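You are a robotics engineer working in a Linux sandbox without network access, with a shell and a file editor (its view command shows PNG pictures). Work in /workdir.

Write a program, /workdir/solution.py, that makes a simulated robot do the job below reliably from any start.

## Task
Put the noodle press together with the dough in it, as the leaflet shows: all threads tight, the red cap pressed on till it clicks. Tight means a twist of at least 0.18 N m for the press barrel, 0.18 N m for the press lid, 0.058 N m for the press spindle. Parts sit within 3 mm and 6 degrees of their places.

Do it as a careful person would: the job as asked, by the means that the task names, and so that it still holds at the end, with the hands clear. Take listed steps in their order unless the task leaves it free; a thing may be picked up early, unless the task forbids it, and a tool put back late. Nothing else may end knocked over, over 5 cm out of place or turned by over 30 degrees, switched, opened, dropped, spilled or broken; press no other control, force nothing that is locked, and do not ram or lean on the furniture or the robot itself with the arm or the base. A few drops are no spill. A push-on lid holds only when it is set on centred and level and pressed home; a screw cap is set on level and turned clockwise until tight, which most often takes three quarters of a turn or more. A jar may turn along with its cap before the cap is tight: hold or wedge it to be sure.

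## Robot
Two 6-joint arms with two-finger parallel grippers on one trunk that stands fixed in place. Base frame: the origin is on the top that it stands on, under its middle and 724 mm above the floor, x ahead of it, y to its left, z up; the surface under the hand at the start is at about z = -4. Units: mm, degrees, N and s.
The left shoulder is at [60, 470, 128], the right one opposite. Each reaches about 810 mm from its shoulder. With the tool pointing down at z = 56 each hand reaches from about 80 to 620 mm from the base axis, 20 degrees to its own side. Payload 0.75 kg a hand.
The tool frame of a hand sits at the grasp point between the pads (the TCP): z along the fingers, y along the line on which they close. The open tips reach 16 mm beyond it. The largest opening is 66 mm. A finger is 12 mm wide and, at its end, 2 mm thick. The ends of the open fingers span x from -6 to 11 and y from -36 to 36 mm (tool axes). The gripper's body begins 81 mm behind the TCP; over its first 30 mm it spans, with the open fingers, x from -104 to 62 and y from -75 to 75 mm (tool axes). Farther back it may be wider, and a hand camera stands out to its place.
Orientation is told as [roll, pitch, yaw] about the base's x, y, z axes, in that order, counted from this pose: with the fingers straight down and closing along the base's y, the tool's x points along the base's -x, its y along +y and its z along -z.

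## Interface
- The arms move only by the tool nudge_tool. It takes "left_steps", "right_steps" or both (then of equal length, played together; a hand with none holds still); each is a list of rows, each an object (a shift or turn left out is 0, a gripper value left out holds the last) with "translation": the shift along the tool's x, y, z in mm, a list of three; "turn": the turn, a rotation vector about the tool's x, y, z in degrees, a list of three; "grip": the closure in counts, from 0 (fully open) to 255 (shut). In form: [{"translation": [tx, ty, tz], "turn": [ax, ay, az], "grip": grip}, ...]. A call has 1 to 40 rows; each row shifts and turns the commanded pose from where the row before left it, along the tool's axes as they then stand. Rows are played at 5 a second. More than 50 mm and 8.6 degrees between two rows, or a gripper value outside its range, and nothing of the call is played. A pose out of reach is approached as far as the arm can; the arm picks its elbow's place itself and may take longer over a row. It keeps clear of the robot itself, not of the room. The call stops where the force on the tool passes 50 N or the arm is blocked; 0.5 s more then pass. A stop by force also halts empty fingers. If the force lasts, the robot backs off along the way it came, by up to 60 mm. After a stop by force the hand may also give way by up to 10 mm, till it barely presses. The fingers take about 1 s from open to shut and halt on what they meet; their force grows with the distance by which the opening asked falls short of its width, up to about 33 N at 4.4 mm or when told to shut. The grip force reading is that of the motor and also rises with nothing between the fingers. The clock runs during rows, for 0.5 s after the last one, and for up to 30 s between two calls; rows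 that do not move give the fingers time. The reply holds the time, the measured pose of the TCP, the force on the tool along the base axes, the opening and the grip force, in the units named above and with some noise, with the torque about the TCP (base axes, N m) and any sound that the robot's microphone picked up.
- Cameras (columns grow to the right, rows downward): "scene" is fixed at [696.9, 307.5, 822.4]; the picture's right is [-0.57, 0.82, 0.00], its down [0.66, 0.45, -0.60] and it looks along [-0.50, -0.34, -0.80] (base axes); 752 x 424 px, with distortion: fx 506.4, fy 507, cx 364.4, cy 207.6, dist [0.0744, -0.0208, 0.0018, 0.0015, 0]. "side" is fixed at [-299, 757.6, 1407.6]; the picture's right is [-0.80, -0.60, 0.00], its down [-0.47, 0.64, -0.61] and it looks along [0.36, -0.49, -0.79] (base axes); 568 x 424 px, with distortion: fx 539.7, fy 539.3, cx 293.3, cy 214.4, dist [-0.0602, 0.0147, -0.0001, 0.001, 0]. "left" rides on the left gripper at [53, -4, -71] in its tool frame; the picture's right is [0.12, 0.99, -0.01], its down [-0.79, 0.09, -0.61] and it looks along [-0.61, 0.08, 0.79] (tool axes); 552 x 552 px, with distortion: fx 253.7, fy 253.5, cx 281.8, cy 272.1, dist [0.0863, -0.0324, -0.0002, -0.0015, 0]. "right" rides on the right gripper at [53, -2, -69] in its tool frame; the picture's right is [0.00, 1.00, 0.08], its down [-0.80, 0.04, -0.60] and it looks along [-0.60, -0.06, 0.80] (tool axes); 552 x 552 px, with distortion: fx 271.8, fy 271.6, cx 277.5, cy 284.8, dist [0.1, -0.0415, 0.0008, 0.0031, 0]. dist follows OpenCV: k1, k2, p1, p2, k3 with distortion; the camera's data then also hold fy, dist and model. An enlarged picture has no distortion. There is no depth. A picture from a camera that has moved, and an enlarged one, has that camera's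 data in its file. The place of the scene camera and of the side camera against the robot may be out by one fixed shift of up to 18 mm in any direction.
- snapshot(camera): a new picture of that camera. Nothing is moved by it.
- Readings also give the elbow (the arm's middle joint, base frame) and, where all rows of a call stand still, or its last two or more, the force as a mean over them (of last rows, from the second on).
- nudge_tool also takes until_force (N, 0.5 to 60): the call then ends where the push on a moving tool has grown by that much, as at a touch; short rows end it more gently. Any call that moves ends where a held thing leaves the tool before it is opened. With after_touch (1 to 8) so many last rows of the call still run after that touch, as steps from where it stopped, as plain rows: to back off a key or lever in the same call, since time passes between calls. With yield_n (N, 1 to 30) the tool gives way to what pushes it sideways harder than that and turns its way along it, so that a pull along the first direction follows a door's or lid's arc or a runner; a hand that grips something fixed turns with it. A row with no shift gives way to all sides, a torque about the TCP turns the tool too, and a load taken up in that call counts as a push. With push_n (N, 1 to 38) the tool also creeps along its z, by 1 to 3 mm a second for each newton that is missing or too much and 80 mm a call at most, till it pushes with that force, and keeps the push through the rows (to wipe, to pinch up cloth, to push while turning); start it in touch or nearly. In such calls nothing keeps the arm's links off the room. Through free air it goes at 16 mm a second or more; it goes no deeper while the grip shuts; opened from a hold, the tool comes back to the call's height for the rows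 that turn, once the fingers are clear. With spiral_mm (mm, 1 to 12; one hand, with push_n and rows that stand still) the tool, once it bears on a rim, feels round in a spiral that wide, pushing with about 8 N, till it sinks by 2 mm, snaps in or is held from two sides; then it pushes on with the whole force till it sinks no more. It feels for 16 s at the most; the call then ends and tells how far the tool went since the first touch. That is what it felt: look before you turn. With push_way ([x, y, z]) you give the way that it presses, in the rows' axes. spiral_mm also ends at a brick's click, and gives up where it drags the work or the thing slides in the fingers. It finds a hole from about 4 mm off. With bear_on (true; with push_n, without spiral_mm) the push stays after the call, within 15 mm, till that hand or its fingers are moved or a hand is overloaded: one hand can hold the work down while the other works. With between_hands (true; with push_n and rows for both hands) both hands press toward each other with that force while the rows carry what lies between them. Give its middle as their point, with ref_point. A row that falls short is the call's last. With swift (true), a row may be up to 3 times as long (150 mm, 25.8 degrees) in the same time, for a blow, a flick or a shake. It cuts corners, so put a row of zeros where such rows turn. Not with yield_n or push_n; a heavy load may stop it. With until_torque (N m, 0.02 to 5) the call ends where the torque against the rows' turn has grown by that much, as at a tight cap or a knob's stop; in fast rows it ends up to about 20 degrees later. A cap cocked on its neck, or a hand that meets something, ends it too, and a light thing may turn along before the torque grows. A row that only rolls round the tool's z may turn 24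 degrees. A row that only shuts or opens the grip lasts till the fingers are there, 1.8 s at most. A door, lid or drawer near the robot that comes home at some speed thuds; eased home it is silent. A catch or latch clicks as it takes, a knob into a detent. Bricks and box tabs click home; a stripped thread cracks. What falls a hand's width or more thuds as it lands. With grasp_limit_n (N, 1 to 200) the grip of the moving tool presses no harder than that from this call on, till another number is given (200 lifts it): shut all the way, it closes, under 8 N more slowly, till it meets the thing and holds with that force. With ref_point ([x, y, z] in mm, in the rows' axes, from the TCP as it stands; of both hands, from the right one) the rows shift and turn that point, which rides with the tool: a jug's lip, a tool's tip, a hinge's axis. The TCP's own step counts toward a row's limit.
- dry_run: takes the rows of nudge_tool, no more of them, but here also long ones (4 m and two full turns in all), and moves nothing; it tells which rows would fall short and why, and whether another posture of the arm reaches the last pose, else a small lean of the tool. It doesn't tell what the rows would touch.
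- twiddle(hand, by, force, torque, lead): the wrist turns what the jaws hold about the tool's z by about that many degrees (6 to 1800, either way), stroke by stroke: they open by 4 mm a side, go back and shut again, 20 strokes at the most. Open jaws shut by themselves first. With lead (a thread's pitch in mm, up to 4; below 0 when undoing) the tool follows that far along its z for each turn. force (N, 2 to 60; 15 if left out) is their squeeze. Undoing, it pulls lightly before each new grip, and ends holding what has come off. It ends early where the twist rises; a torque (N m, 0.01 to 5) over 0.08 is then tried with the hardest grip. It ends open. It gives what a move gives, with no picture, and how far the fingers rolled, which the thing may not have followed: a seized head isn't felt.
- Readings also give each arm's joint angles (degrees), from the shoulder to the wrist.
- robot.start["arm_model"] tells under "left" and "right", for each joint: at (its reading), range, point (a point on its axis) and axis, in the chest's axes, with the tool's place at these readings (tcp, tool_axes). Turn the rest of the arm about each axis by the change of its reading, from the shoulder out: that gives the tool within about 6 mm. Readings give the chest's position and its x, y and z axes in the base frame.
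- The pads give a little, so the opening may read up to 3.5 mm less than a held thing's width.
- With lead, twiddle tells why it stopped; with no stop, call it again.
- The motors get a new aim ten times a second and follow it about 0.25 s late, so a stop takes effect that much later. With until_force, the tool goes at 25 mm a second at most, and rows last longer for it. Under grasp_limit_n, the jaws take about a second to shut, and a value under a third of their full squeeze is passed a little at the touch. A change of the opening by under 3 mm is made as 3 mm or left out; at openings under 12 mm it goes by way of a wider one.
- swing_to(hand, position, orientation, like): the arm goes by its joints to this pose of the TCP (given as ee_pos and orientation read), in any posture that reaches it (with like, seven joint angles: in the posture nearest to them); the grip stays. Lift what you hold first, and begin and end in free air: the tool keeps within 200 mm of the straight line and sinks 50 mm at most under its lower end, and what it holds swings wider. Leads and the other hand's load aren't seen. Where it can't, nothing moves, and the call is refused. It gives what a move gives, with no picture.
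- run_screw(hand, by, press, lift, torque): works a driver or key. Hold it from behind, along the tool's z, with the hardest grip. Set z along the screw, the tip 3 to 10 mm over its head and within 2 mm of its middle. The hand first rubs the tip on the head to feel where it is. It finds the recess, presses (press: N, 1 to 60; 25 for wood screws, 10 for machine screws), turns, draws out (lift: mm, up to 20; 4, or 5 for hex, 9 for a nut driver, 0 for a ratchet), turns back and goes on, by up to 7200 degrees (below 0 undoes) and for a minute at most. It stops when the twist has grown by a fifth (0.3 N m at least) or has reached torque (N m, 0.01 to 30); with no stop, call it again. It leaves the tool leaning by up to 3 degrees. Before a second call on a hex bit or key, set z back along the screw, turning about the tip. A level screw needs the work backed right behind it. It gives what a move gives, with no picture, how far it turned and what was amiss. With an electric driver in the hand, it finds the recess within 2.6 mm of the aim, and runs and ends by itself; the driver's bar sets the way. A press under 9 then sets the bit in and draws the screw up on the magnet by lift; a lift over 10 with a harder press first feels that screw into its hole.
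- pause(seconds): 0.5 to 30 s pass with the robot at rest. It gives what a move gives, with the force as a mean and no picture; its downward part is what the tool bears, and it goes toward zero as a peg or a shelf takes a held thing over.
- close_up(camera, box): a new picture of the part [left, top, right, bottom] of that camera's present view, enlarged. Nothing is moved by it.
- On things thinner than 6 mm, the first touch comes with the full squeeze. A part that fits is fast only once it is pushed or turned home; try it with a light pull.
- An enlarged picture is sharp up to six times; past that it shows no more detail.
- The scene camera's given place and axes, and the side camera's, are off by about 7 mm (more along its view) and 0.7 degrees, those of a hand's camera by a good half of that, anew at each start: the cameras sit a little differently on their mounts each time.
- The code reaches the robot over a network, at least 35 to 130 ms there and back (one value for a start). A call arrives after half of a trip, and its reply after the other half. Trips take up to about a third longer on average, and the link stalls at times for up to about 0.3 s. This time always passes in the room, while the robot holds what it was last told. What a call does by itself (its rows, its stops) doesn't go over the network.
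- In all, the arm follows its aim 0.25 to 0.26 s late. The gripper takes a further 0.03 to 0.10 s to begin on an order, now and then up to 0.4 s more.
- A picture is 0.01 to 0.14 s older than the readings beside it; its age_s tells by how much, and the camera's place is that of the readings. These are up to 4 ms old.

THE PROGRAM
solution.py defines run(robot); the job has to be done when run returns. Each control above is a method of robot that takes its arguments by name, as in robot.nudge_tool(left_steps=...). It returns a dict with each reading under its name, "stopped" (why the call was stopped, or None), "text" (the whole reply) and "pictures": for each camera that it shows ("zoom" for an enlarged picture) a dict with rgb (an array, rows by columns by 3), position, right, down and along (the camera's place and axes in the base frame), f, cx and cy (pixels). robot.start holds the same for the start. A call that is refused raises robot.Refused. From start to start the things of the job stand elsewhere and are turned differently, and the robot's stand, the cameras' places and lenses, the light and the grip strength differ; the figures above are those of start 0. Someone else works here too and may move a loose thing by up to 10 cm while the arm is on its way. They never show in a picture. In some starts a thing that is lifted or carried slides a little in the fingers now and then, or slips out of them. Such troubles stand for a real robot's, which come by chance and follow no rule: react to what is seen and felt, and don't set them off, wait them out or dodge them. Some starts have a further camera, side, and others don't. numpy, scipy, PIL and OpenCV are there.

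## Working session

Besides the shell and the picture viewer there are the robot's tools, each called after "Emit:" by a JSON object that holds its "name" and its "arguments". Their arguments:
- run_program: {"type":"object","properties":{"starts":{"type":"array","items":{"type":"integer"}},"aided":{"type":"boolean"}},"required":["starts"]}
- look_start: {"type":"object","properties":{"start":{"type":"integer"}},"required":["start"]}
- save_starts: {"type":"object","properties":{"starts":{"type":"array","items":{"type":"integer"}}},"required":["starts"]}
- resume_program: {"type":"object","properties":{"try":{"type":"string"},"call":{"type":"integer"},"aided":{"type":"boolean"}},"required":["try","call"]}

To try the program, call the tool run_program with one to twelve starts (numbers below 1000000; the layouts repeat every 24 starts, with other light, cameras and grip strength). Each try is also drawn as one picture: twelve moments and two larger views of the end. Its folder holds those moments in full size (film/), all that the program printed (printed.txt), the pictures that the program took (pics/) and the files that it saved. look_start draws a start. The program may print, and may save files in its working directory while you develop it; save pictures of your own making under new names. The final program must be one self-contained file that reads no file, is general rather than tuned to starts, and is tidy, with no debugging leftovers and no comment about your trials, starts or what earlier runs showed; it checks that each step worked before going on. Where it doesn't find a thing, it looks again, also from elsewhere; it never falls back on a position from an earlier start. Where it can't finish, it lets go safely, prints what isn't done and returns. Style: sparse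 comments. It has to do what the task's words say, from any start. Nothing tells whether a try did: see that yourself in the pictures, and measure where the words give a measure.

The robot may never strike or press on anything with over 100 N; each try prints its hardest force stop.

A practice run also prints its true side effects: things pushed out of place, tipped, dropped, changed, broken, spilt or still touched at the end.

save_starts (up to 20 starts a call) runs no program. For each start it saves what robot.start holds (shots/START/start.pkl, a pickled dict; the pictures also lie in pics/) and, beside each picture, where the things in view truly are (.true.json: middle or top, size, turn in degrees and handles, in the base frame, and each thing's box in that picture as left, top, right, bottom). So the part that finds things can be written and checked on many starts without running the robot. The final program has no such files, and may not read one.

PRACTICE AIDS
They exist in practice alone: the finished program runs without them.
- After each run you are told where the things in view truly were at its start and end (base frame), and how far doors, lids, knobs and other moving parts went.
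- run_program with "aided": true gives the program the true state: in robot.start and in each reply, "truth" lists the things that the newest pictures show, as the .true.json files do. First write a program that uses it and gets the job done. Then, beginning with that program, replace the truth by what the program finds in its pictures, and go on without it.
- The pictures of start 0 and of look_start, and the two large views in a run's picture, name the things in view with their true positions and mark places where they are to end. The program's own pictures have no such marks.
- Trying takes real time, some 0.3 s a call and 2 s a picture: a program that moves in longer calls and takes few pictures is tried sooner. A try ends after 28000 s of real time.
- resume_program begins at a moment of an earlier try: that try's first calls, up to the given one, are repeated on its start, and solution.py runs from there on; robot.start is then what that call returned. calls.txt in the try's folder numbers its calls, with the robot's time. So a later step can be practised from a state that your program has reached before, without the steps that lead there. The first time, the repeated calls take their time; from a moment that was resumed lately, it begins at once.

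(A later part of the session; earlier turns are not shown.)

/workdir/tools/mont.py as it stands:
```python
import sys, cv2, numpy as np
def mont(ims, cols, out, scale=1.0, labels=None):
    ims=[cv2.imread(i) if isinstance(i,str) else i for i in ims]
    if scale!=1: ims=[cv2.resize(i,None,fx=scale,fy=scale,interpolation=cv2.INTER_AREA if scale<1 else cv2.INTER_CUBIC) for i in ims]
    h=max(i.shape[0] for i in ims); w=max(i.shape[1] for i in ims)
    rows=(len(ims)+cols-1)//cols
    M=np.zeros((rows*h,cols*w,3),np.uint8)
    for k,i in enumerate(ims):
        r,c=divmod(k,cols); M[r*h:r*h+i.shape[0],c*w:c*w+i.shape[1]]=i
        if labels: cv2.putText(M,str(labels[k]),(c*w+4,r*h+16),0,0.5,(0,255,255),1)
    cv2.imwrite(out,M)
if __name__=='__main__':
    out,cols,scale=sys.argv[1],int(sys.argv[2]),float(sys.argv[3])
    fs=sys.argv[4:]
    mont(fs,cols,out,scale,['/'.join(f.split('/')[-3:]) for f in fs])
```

View /workdir/v/a.jpg

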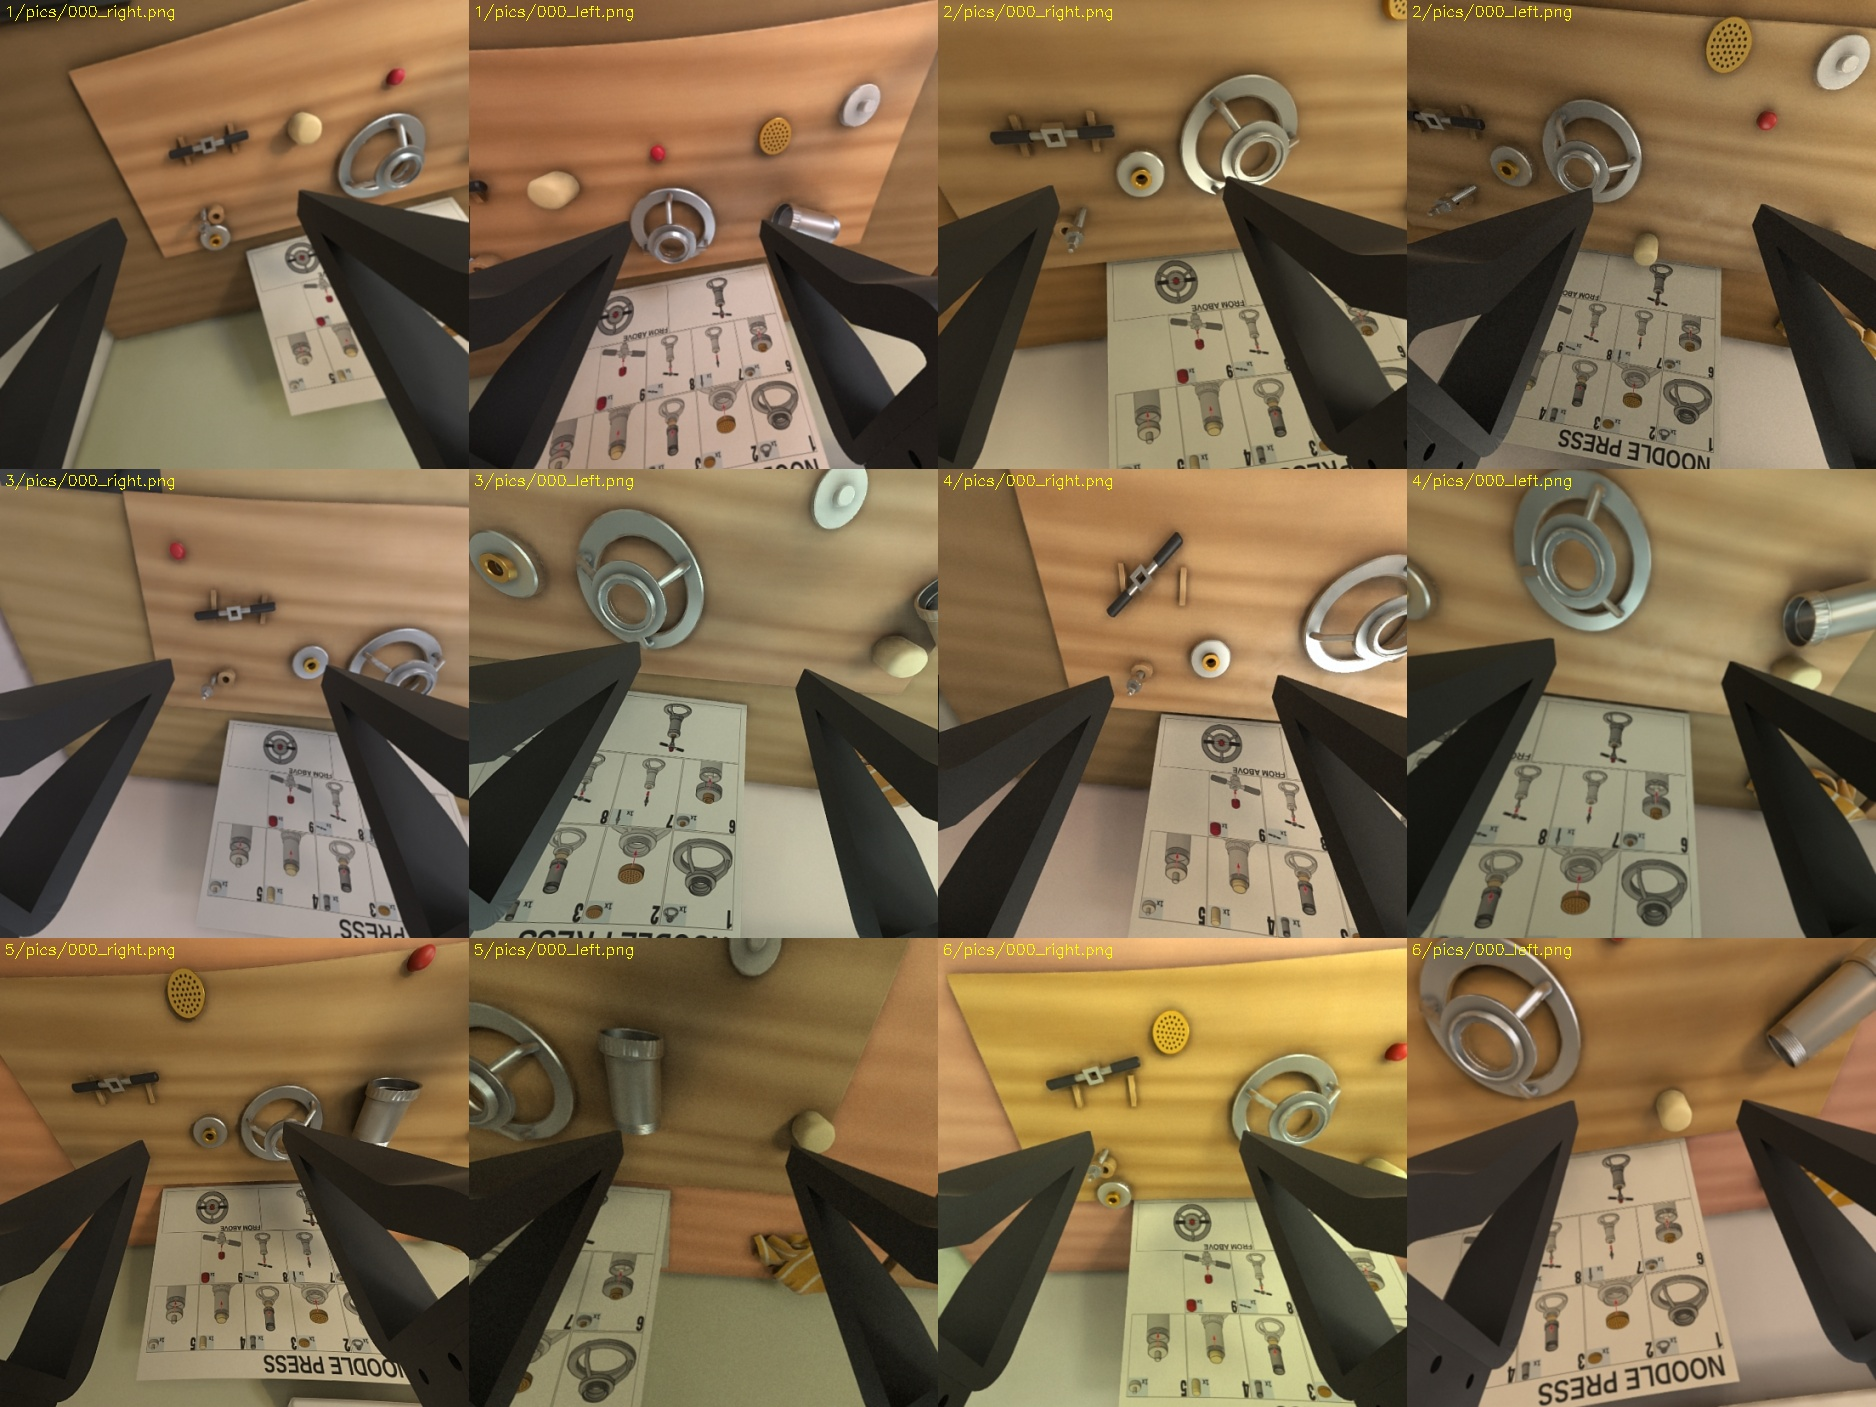

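```bash
cd /workdir && mkdir -p src && cat > src/x0.py <<'E'
import numpy as np, cv2, pickle, time
from scipy.spatial.transform import Rotation as Rot
R0=np.diag([-1.,1,-1])
def ori2R(o): return Rot.from_euler('xyz',o,degrees=True).as_matrix()@R0
def R2ori(R): return Rot.from_matrix(R@R0).as_euler('xyz',degrees=True)
def proj(p,X):
    d=np.atleast_2d(X)-p['position']; x=d@p['right']/(d@p['along']); y=d@p['down']/(d@p['along'])
    k1,k2,p1,p2,k3=p.get('dist',np.zeros(5)); r=x*x+y*y; g=1+k1*r+k2*r*r
    return np.stack([p['f']*(x*g+2*p1*x*y+p2*(r+2*x*x))+p['cx'],p.get('fy',p['f'])*(y*g+p1*(r+2*y*y)+2*p2*x*y)+p['cy']],1)
def brief(r,h): return {k[len(h)+1:]:r[k] for k in r if k.startswith(h+'_') and 'elbow' not in k}
def run(robot):
    T={t['name']:t for t in robot.start['truth']} if isinstance(robot.start['truth'],list) else robot.start['truth']
    print(T)
    print([a for a in dir(robot) if not a.startswith('_')])
    t0=time.time()
    r=robot.nudge_tool(left_steps=[{}]); print(r['text'],list(r.keys()),list(r['pictures'].keys()),time.time()-t0)
    for i in range(3):
        t0=time.time();r=robot.nudge_tool(left_steps=[{}]); print(r['t'],brief(r,'left'),time.time()-t0)
    for d in ([20,0,0],[-20,0,0],[0,20,0],[0,-20,0],[0,0,20],[0,0,-20],[1,0,0],[1,0,0],[1,0,0],[1,0,0],[-1,0,0],[-1,0,0],[-1,0,0],[-1,0,0]):
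        r=robot.nudge_tool(left_steps=[{'translation':d}]); print(d,r['t'],brief(r,'left'))
    t0=time.time()
    r=robot.swing_to(hand='right',position=[300,-400,250],orientation=[0,0,0]); print(r['text'],time.time()-t0)
    r=robot.swing_to(hand='left',position=[400,-40,250],orientation=[0,-45,0]); print(r['t'],brief(r,'left'))
    t0=time.time();r=robot.snapshot(camera='left'); p=r['pictures']['left']; print(time.time()-t0, r['text'])
    u=proj(p,T['noodle press leaflet']['centre'])[0]
    t0=time.time();r=robot.close_up(camera='left',box=[60,0,500,440]); print(time.time()-t0,r['text'],{a:(b if a!='rgb' else b.shape) for a,b in r['pictures']['zoom'].items()})
    r=robot.swing_to(hand='left',position=[420,-40,270],orientation=[0,-80,0]); print(r['t'],brief(r,'left'))
    r=robot.snapshot(camera='left')
    r=robot.close_up(camera='left',box=[60,0,500,300]); print({a:(b if a!='rgb' else b.shape) for a,b in r['pictures']['zoom'].items()})
    r=robot.close_up(camera='left',box=[60,50,300,290])
    r=robot.close_up(camera='left',box=[260,50,500,290])
    r=robot.swing_to(hand='left',position=[300,350,250],orientation=[0,0,0])
    for n,t in T.items():
        if n in('beech board','noodle press leaflet','napkin'): continue
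        c=np.array(t['centre']); h='left' if c[1]>0 else 'right'
        for off,pitch in (([0,0,90],0),([-70,0,70],-45)):
            try: r=robot.swing_to(hand=h,position=list(c+off+[0,0,t['foot_top_z'][1]-c[2]]),orientation=[0,pitch,0])
            except robot.Refused as e: print(e); continue
            r=robot.snapshot(camera=h); p=r['pictures'][h]; u=proj(p,c)[0]
            tt=[x for x in r['truth'] if x['name']==n]
            print(n,brief(r,h),u,tt)
            s=max(t['size'])*p['f']/np.linalg.norm(c-p['position'])*0.6+30
            robot.close_up(camera=h,box=[int(max(0,u[0]-s)),int(max(0,u[1]-s)),int(min(552,u[0]+s)),int(min(552,u[1]+s))])
        robot.swing_to(hand=h,position=[300,350*np.sign(c[1]),250],orientation=[0,0,0])
E
cp src/x0.py solution.py
```

```text
(no output)
```

Emit:
{"name": "run_program", "arguments": {"starts": [0], "aided": true}}

```text
start 0: the program ran to its end; ended at 67 s after 91 calls; force stops 0; side effects: none; picture: runs/003_start0/film.png
truly, at the start (base frame, mm): noodle press stand middle [399.0, -136.0, 42.0], turned -6.0 degrees; brass noodle die middle [240.0, -102.0, 12.0], turned -10.0 degrees; noodle dough middle [354.0, 313.0, 30.0], turned -97.0 degrees; white piston middle [220.0, 215.0, 19.0], turned -142.0 degrees; black cross handle middle [345.0, -275.0, 21.0], turned 83.0 degrees; press barrel middle [319.0, 236.0, 34.0], turned -105.0 degrees; press lid middle [379.0, 137.0, 21.0], turned -150.0 degrees; press spindle middle [454.0, -255.0, 50.0], turned 60.0 degrees; red end cap middle [273.0, -237.0, 14.0], turned -34.0 degrees; beech board middle [360.0, -31.0, 12.0], turned -86.0 degrees; noodle press leaflet middle [632.0, -47.0, 128.0], turned -87.0 degrees
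truly, at the end (base frame, mm): noodle press stand middle [399.0, -136.0, 42.0], turned -6.0 degrees; brass noodle die middle [240.0, -102.0, 12.0], turned -10.0 degrees; noodle dough middle [354.0, 313.0, 30.0], turned -97.0 degrees; white piston middle [220.0, 215.0, 19.0], turned -142.0 degrees; black cross handle middle [345.0, -275.0, 21.0], turned 83.0 degrees; press barrel middle [319.0, 236.0, 34.0], turned -105.0 degrees; press lid middle [379.0, 137.0, 21.0], turned -150.0 degrees; press spindle middle [454.0, -255.0, 50.0], turned 60.0 degrees; red end cap middle [273.0, -237.0, 14.0], turned -34.0 degrees; beech board middle [360.0, -31.0, 12.0], turned -86.0 degrees; napkin middle [628.0, 441.0, 16.0], its own corners [[594.0, 322.0, 5.0], [624.0, 403.0, -4.0], [655.0, 533.0, -4.0], [579.0, 412.0, 21.0]], 17% lying open
3.0, 30.0], 'size': [39.0, 37.0, 47.0], 'yaw': -97.0, 'tilt': 0, 'foot_top_z': [7.0, 54.0]}]
noodle dough {} [273.41468689 148.05675208] [{'name': 'noodle dough', 'centre': [354.0, 313.0, 30.0], 'size': [39.0, 37.0, 47.0], 'yaw': -97.0, 'tilt': 0, 'foot_top_z': [7.0, 54.0]}]
white piston {} [273.50184403 174.62741675] [{'name': 'white piston', 'centre': [220.0, 215.0, 19.0], 'size': [43.0, 43.0, 24.0], 'yaw': -142.0, 'tilt': 0, 'foot_top_z': [7.0, 31.0]}]
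white piston {} [275.13185663 161.67386386] [{'name': 'white piston', 'centre': [220.0, 215.0, 19.0], 'size': [43.0, 43.0, 24.0], 'yaw': -142.0, 'tilt': 0, 'foot_top_z': [7.0, 31.0]}]
black cross handle {} [305.63419865 188.52739589] [{'name': 'black cross handle', 'centre': [345.0, -275.0, 21.0], 'size': [124.0, 20.0, 13.0], 'yaw': 83.0, 'tilt': 15, 'foot_top_z': [12.0, 30.0]}]
black cross handle {} [308.22929591 181.81244374] [{'name': 'black cross handle', 'centre': [345.0, -275.0, 21.0], 'size': [124.0, 20.0, 13.0], 'yaw': 83.0, 'tilt': 15, 'foot_top_z': [12.0, 30.0]}]
press barrel {} [272.68325372 167.5835966 ] [{'name': 'press barrel', 'centre': [319.0, 236.0, 34.0], 'size': [57.0, 57.0, 89.0], 'yaw': -105.0, 'tilt': 93, 'foot_top_z': [3.0, 65.0]}]
press barrel {} [272.13828758 138.94067758] [{'name': 'press barrel', 'centre': [319.0, 236.0, 34.0], 'size': [57.0, 57.0, 89.0], 'yaw': -105.0, 'tilt': 93, 'foot_top_z': [3.0, 65.0]}]
press lid {} [264.80227685 184.00969183] [{'name': 'press lid', 'centre': [379.0, 137.0, 21.0], 'size': [58.0, 58.0, 28.0], 'yaw': -150.0, 'tilt': 0, 'foot_top_z': [7.0, 35.0]}]
press lid {} [268.35058325 172.80405723] [{'name': 'press lid', 'centre': [379.0, 137.0, 21.0], 'size': [58.0, 58.0, 28.0], 'yaw': -150.0, 'tilt': 0, 'foot_top_z': [7.0, 35.0]}]
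press spindle {} [309.19201824 183.89691713] [{'name': 'press spindle', 'centre': [454.0, -255.0, 50.0], 'size': [21.0, 21.0, 86.0], 'yaw': 60.0, 'tilt': 0, 'foot_top_z': [7.0, 92.0]}]
press spindle {} [310.02959438 138.28428117] [{'name': 'press spindle', 'centre': [454.0, -255.0, 50.0], 'size': [21.0, 21.0, 86.0], 'yaw': 60.0, 'tilt': 0, 'foot_top_z': [7.0, 92.0]}]
red end cap {} [303.91756334 188.10885385] [{'name': 'red end cap', 'centre': [273.0, -237.0, 14.0], 'size': [19.0, 18.0, 15.0], 'yaw': -34.0, 'tilt': 0, 'foot_top_z': [7.0, 22.0]}]
red end cap {} [306.92228701 182.80193073] [{'name': 'red end cap', 'centre': [273.0, -237.0, 14.0], 'size': [19.0, 18.0, 15.0], 'yaw': -34.0, 'tilt': 0, 'foot_top_z': [7.0, 22.0]}]
```

```bash
cd /workdir; ls runs/003_start0 runs/003_start0/pics | head -150 | tr '\n' ' '; sed -n 2,90p runs/003_start0/printed.txt | cut -c1-420 | sed 's/, .finger_gap.*joint angles.//' | head -85; head -5 runs/003_start0/calls.txt
```

```text
runs/003_start0: calls.txt film film.png pics printed.txt solution.py  runs/003_start0/pics: 000_left.json 000_left.png 000_right.json 000_right.png 000_scene.json 000_scene.png 000_side.json 000_side.png 024_left.json 024_left.png 025_zoom.json 025_zoom.png 027_left.json 027_left.png 028_zoom.json 028_zoom.png 029_zoom.json 029_zoom.png 030_zoom.json 030_zoom.png 034_right.json 034_right.png 035_zoom.json 035_zoom.png 037_right.json 037_right.png 038_zoom.json 038_zoom.png 042_right.json 042_right.png 043_zoom.json 043_zoom.png 045_right.json 045_right.png 046_zoom.json 046_zoom.png 050_left.json 050_left.png 051_zoom.json 051_zoom.png 053_left.json 053_left.png 054_zoom.json 054_zoom.png 058_left.json 058_left.png 059_zoom.json 059_zoom.png 061_left.json 061_left.png 062_zoom.json 062_zoom.png 066_right.json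 066_right.png 067_zoom.json 067_zoom.png 069_right.json 069_right.png 070_zoom.json 070_zoom.png 074_left.json 074_left.png 075_zoom.json 075_zoom.png 077_left.json 077_left.png 078_zoom.json 078_zoom.png 082_left.json 082_left.png 083_zoom.json 083_zoom.png 085_left.json 085_left.png 086_zoom.json 086_zoom.png 090_right.json 090_right.png 091_zoom.json 091_zoom.png 093_right.json 093_right.png 094_zoom.json 094_zoom.png 097_right.json 097_right.png 098_zoom.json 098_zoom.png 101_right.json 101_right.png 102_zoom.json 102_zoom.png ['Refused', 'start']
t: 0.8
left_ee_pos: [334.1, 116.5, 269.8]
left_orientation: [0.8, 0.7, -0.3]
left_contact_force: [4.1, -5.3, 2.9]
left_mean force: [3.08, -4.2, 3.22]
left_moment: [0.12, 0.04, 0.02]
left_finger_gap: 66.0
left_gripper_force: 0.0
left_joint angles: [52.2, 21.0, 0.0, 53.0, 0.1, 107.1, 51.8]
left_elbow: [160.1, 341.2, 387.0]
right_ee_pos: [354.4, -218.2, 235.8]
right_orientation: [-1.0, 1.2, 0.3]
right_contact_force: [-3.9, -3.1, -2.9]
right_mean force: [-1.92, -1.82, -1.82]
right_moment: [0.09, -0.1, 0.01]
right_finger_gap: 66.0
right_gripper_force: 0.1
right_joint angles: [40.5, 6.6, 0.0, 80.3, 0.0, 94.7, 40.1]
right_elbow: [131.1, -409.0, 419.0]
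left joints allow a turn about the tool's z of: [220.0, -120.0]
chest position: [-0.0, 0.1, 128.1]
chest axes: [[1.0, 0.0, 0.0], [0.0, 1.0, 0.0], [0.0, 0.0, 1.0]] ['stopped', 'text', 't', 'left_ee_pos', 'left_orientation', 'left_contact_force', 'left_mean force', 'left_moment', 'left_finger_gap', 'left_gripper_force', 'left_joint angles', 'left_elbow', 'right_ee_pos', 'right_orientation', 'right_contact_force', 'right_mean force', 'right_moment', 'right_finger_gap', 'right_gripper_force', 'right_joint angles', 'ri
1.5 {'ee_pos': [334.1, 116.5, 269.8], 'orientation': [0.8, 0.7, -0.3], 'contact_force': [4.3, -4.2, 4.4], 'mean force': [3.8, -5.0, 4.15], 'moment': [0.09, 0.03, 0.01]: [52.2, 21.0, 0.0, 53.0, 0.1, 107.1, 51.8]} 0.46832966804504395
2.2 {'ee_pos': [334.1, 116.5, 269.8], 'orientation': [0.8, 0.7, -0.3], 'contact_force': [4.4, -4.8, 4.0], 'mean force': [3.61, -5.17, 4.09], 'moment': [0.1, 0.02, 0.04]: [52.2, 21.0, 0.0, 53.0, 0.1, 107.1, 51.8]} 0.4909498691558838
3.0 {'ee_pos': [334.1, 116.5, 269.8], 'orientation': [0.8, 0.7, -0.3], 'contact_force': [3.9, -5.3, 3.3], 'mean force': [3.8, -4.97, 3.84], 'moment': [0.12, 0.04, 0.02]: [52.2, 21.0, 0.0, 53.0, 0.1, 107.1, 51.8]} 0.4621593952178955
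[20, 0, 0] 3.7 {'ee_pos': [317.2, 117.2, 265.3], 'orientation': [1.3, 1.0, -0.4], 'contact_force': [8.2, -9.7, 4.9], 'moment': [0.09, 0.01, -0.13]: [53.9, 18.4, 0.0, 57.9, 0.1, 105.4, 53.4]}
[-20, 0, 0] 4.5 {'ee_pos': [331.0, 118.0, 269.8], 'orientation': [0.8, 0.7, -0.2], 'contact_force': [-6.8, 9.3, -5.7], 'moment': [0.0, -0.05, 0.1]: [52.4, 20.1, 0.0, 54.4, 0.1, 106.6, 52.2]}
[0, 20, 0] 5.2 {'ee_pos': [333.5, 134.3, 266.1], 'orientation': [1.2, 1.0, -0.2], 'contact_force': [6.8, -8.7, 4.9], 'moment': [0.06, -0.03, 0.09]: [50.8, 17.4, 0.0, 59.2, 0.1, 105.0, 50.5]}
[0, -20, 0] 6.0 {'ee_pos': [332.2, 120.6, 270.5], 'orientation': [0.8, 0.7, -0.4], 'contact_force': [-6.9, 9.1, -6.2], 'moment': [-0.03, -0.11, -0.05]: [52.1, 19.8, 0.0, 54.8, 0.1, 106.5, 51.6]}
[0, 0, 20] 6.7 {'ee_pos': [334.8, 116.9, 245.3], 'orientation': [1.2, 1.0, -0.4], 'contact_force': [7.4, -9.7, 3.8], 'moment': [0.06, 0.01, -0.03]: [52.1, 19.9, 0.0, 59.5, 0.1, 102.2, 51.7]}
[0, 0, -20] 7.4 {'ee_pos': [332.6, 120.1, 269.3], 'orientation': [0.8, 0.7, -0.3], 'contact_force': [-6.7, 9.2, -5.4], 'moment': [-0.04, -0.07, -0.04]: [52.1, 19.9, 0.0, 54.8, 0.1, 106.4, 51.7]}
[1, 0, 0] 8.2 {'ee_pos': [332.7, 120.1, 270.6], 'orientation': [0.8, 0.7, -0.3], 'contact_force': [-7.4, 9.8, -6.9], 'moment': [-0.07, -0.08, -0.07]: [52.1, 20.0, 0.0, 54.4, 0.1, 106.7, 51.7]}
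[1, 0, 0] 8.9 {'ee_pos': [332.7, 120.1, 270.6], 'orientation': [0.8, 0.7, -0.2], 'contact_force': [-6.1, 8.3, -6.3], 'moment': [-0.02, -0.05, -0.06]: [52.1, 20.0, 0.0, 54.4, 0.1, 106.7, 51.8]}
[1, 0, 0] 9.7 {'ee_pos': [332.7, 120.1, 270.6], 'orientation': [0.8, 0.7, -0.2], 'contact_force': [-6.3, 7.9, -5.8], 'moment': [0.0, -0.05, -0.09]: [52.1, 20.0, 0.0, 54.4, 0.1, 106.7, 51.8]}
[1, 0, 0] 10.4 {'ee_pos': [331.8, 119.2, 270.5], 'orientation': [0.8, 0.7, -0.2], 'contact_force': [0.5, 1.2, -0.1], 'moment': [0.11, 0.01, -0.11]: [52.2, 20.0, 0.0, 54.4, 0.1, 106.7, 52.0]}
[-1, 0, 0] 11.2 {'ee_pos': [331.6, 119.1, 270.5], 'orientation': [0.8, 0.7, -0.2], 'contact_force': [-2.0, 2.4, -0.1], 'moment': [0.08, 0.0, -0.04]: [52.2, 20.0, 0.0, 54.4, 0.1, 106.7, 52.0]}
[-1, 0, 0] 11.9 {'ee_pos': [331.6, 119.1, 270.5], 'orientation': [0.8, 0.7, -0.2], 'contact_force': [-7.1, 8.9, -6.4], 'moment': [-0.07, -0.07, -0.01]: [52.2, 20.0, 0.0, 54.4, 0.1, 106.7, 52.0]}
[-1, 0, 0] 12.6 {'ee_pos': [332.1, 118.3, 271.6], 'orientation': [0.8, 0.7, -0.2], 'contact_force': [-6.9, 10.3, -6.0], 'moment': [-0.06, -0.06, 0.02]: [52.2, 20.3, 0.0, 53.7, 0.1, 107.0, 52.0]}
[-1, 0, 0] 13.4 {'ee_pos': [332.2, 118.3, 271.6], 'orientation': [0.8, 0.7, -0.2], 'contact_force': [-7.1, 10.0, -6.6], 'moment': [-0.05, -0.12, 0.04]: [52.2, 20.4, 0.0, 53.7, 0.1, 107.1, 52.0]}
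t: 14.6
left_ee_pos: [332.2, 118.2, 271.6]
left_orientation: [0.8, 0.7, -0.2]
left_contact_force: [-7.5, 8.6, -6.0]
left_moment: [-0.05, -0.09, 0.05]
left_finger_gap: 66.0
left_gripper_force: 0.0
left_joint angles: [52.2, 20.4, 0.0, 53.7, 0.1, 107.1, 52.0]
left_elbow: [158.0, 342.9, 388.9]
right_ee_pos: [301.8, -398.1, 246.3]
right_orientation: [-0.3, 0.8, 0.2]
right_contact_force: [5.4, 3.4, 3.1]
right_moment: [-0.02, 0.06, -0.08]
right_finger_gap: 66.0
right_gripper_force: 0.0
right_joint angles: [16.6, -19.5, 0.0, 106.6, -0.1, 93.9, 16.4]
right_elbow: [17.9, -482.9, 431.0]
chest position: [-0.0, 0.1, 128.1]
chest axes: [[1.0, -0.0001, 0.0], [0.0001, 1.0, 0.0], [0.0, 0.0, 1.0]] 0.9374837875366211
16.2 {'ee_pos': [399.6, -39.1, 239.0], 'orientation': [1.2, -44.2, -0.8], 'contact_force': [0.5, -1.1, 1.9], 'moment': [0.09, 0.12, -0.03]: [68.6, 51.2, 0.0, 16.7, -40.8, 92.4, 59.0]}
0.7876262664794922 taken
0.4702491760253906 1.31 times; it has an f, cx and cy of its own {'position': array([313. , -43.2, 252.7]), 'right': array([-0.0915,  0.9938, -0.0623]), 'down': array([0.1317, 0.0741, 0.9885]), 'along': array([ 0.987 ,  0.0822, -0.1377]), 'f': 331.7, 'cx': 277.1, 'cy': 338.6, 'age_s': 0.026, 'rgb': (552, 552, 3)}
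17.8 {'ee_pos': [423.7, -42.7, 243.5], 'orientation': [10.4, -78.3, -9.5], 'contact_force': [5.6, -16.6, 0.3], 'moment': [0.08, 0.13, 0.05]: [72.0, 41.8, 0.0, 53.7, -79.6, 72.3, 90.0]}
{'position': array([343.8, -46.1, 205.7]), 'right': array([-0.041,  0.996, -0.079]), 'down': array([-0.4456,  0.0526,  0.8937]), 'along': array([0.8944, 0.0718, 0.4416]), 'f': 332.5, 'cx': 277.1, 'cy': 358.5, 'age_s': 0.02, 'rgb': (552, 552, 3)}
noodle press stand {} [309.33368577 188.50230983] [{'name': 'noodle press stand', 'centre': [399.0, -136.0, 42.0], 'size': [135.0, 135.0, 70.0], 'yaw': -6.0, 'tilt': 0, 'foot_top_z': [7.0, 76.0]}]
noodle press stand {} [309.37049747 153.78885632] [{'name': 'noodle press stand', 'centre': [399.0, -136.0, 42.0], 'size': [135.0, 135.0, 70.0], 'yaw': -6.0, 'tilt': 0, 'foot_top_z': [7.0, 76.0]}]
brass noodle die {} [314.84049691 200.94792034] [{'name': 'brass noodle die', 'centre': [240.0, -102.0, 12.0], 'size': [43.0, 43.0, 9.0], 'yaw': -10.0, 'tilt': 0, 'foot_top_z': [7.0, 16.0]}]
brass noodle die {} [305.08039448 188.37433762] [{'name': 'brass noodle die', 'centre': [240.0, -102.0, 12.0], 'size': [43.0, 43.0, 9.0], 'yaw': -10.0, 'tilt': 0, 'foot_top_z': [7.0, 16.0]}]
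noodle dough {} [271.04701565 170.68537038] [{'name': 'noodle dough', 'centre': [354.0, 313.0, 30.0], 'size': [39.0, 37.0, 47.0], 'yaw': -97.0, 'tilt': 0, 'foot_top_z': [7.0, 54.0]}]
noodle dough {} [273.41468689 148.05675208] [{'name': 'noodle dough', 'centre': [354.0, 313.0, 30.0], 'size': [39.0, 37.0, 47.0], 'yaw': -97.0, 'tilt': 0, 'foot_top_z': [7.0, 54.0]}]
white piston {} [273.50184403 174.62741675] [{'name': 'white piston', 'centre': [220.0, 215.0, 19.0], 'size': [43.0, 43.0, 24.0], 'yaw': -142.0, 'tilt': 0, 'foot_top_z': [7.0, 31.0]}]
white piston {} [275.13185663 161.67386386] [{'name': 'white piston', 'centre': [220.0, 215.0, 19.0], 'size': [43.0, 43.0, 24.0], 'yaw': -142.0, 'tilt': 0, 'foot_top_z': [7.0, 31.0]}]
black cross handle {} [305.63419865 188.52739589] [{'name': 'black cross handle', 'centre': [345.0, -275.0, 21.0], 'size': [124.0, 20.0, 13.0], 'yaw': 83.0, 'tilt': 15, 'foot_top_z': [12.0, 30.0]}]
black cross handle {} [308.22929591 181.81244374] [{'name': 'black cross handle', 'centre': [345.0, -275.0, 21.0], 'size': [124.0, 20.0, 13.0], 'yaw': 83.0, 'tilt': 15, 'foot_top_z': [12.0, 30.0]}]
press barrel {} [272.68325372 167.5835966 ] [{'name': 'press barrel', 'centre': [319.0, 236.0, 34.0], 'size': [57.0, 57.0, 89.0], 'yaw': -105.0, 'tilt': 93, 'foot_top_z': [3.0, 65.0]}]
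press barrel {} [272.13828758 138.94067758] [{'name': 'press barrel', 'centre': [319.0, 236.0, 34.0], 'size': [57.0, 57.0, 89.0], 'yaw': -105.0, 'tilt': 93, 'foot_top_z': [3.0, 65.0]}]
press lid {} [264.80227685 184.00969183] [{'name': 'press lid', 'centre': [379.0, 137.0, 21.0], 'size': [58.0, 58.0, 28.0], 'yaw': -150.0, 'tilt': 0, 'foot_top_z': [7.0, 35.0]}]
press lid {} [268.35058325 172.80405723] [{'name': 'press lid', 'centre': [379.0, 137.0, 21.0], 'size': [58.0, 58.0, 28.0], 'yaw': -150.0, 'tilt': 0, 'foot_top_z': [7.0, 35.0]}]
press spindle {} [309.19201824 183.89691713] [{'name': 'press spindle', 'centre': [454.0, -255.0, 50.0], 'size': [21.0, 21.0, 86.0], 'yaw': 60.0, 'tilt': 0, 'foot_top_z': [7.0, 92.0]}]
press spindle {} [310.02959438 138.28428117] [{'name': 'press spindle', 'centre': [454.0, -255.0, 50.0], 'size': [21.0, 21.0, 86.0], 'yaw': 60.0, 'tilt': 0, 'foot_top_z': [7.0, 92.0]}]
red end cap {} [303.91756334 188.10885385] [{'name': 'red end cap', 'centre': [273.0, -237.0, 14.0], 'size': [19.0, 18.0, 15.0], 'yaw': -34.0, 'tilt': 0, 'foot_top_z': [7.0, 22.0]}]
red end cap {} [306.92228701 182.80193073] [{'name': 'red end cap', 'centre': [273.0, -237.0, 14.0], 'size': [19.0, 18.0, 15.0], 'yaw': -34.0, 'tilt': 0, 'foot_top_z': [7.0, 22.0]}]
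1 0.8 s nudge_tool
2 1.5 s nudge_tool
3 2.2 s nudge_tool
4 3.0 s nudge_tool
5 3.7 s nudge_tool
```

```bash
cd /workdir && python3 - <<'E'
import sys; sys.path.insert(0,'tools')
from mont import *
d='runs/003_start0/pics/'
mont([cv2.imread(d+f'{n:03d}_zoom.png')[::-1,::-1] for n in (25,28,30,29)],2,'v/a.jpg',1.5)
mont([cv2.imread(d+f'{n:03d}_zoom.png')[::-1,::-1] for n in (35,38,43,46,51,54,59,62,67,70,75,78)],4,'v/b.jpg',0.9)
mont([cv2.imread(d+f'{n:03d}_zoom.png')[::-1,::-1] for n in (83,86,91,94,98,102)],3,'v/c.jpg',1)
E
```

```text
(no output)
```

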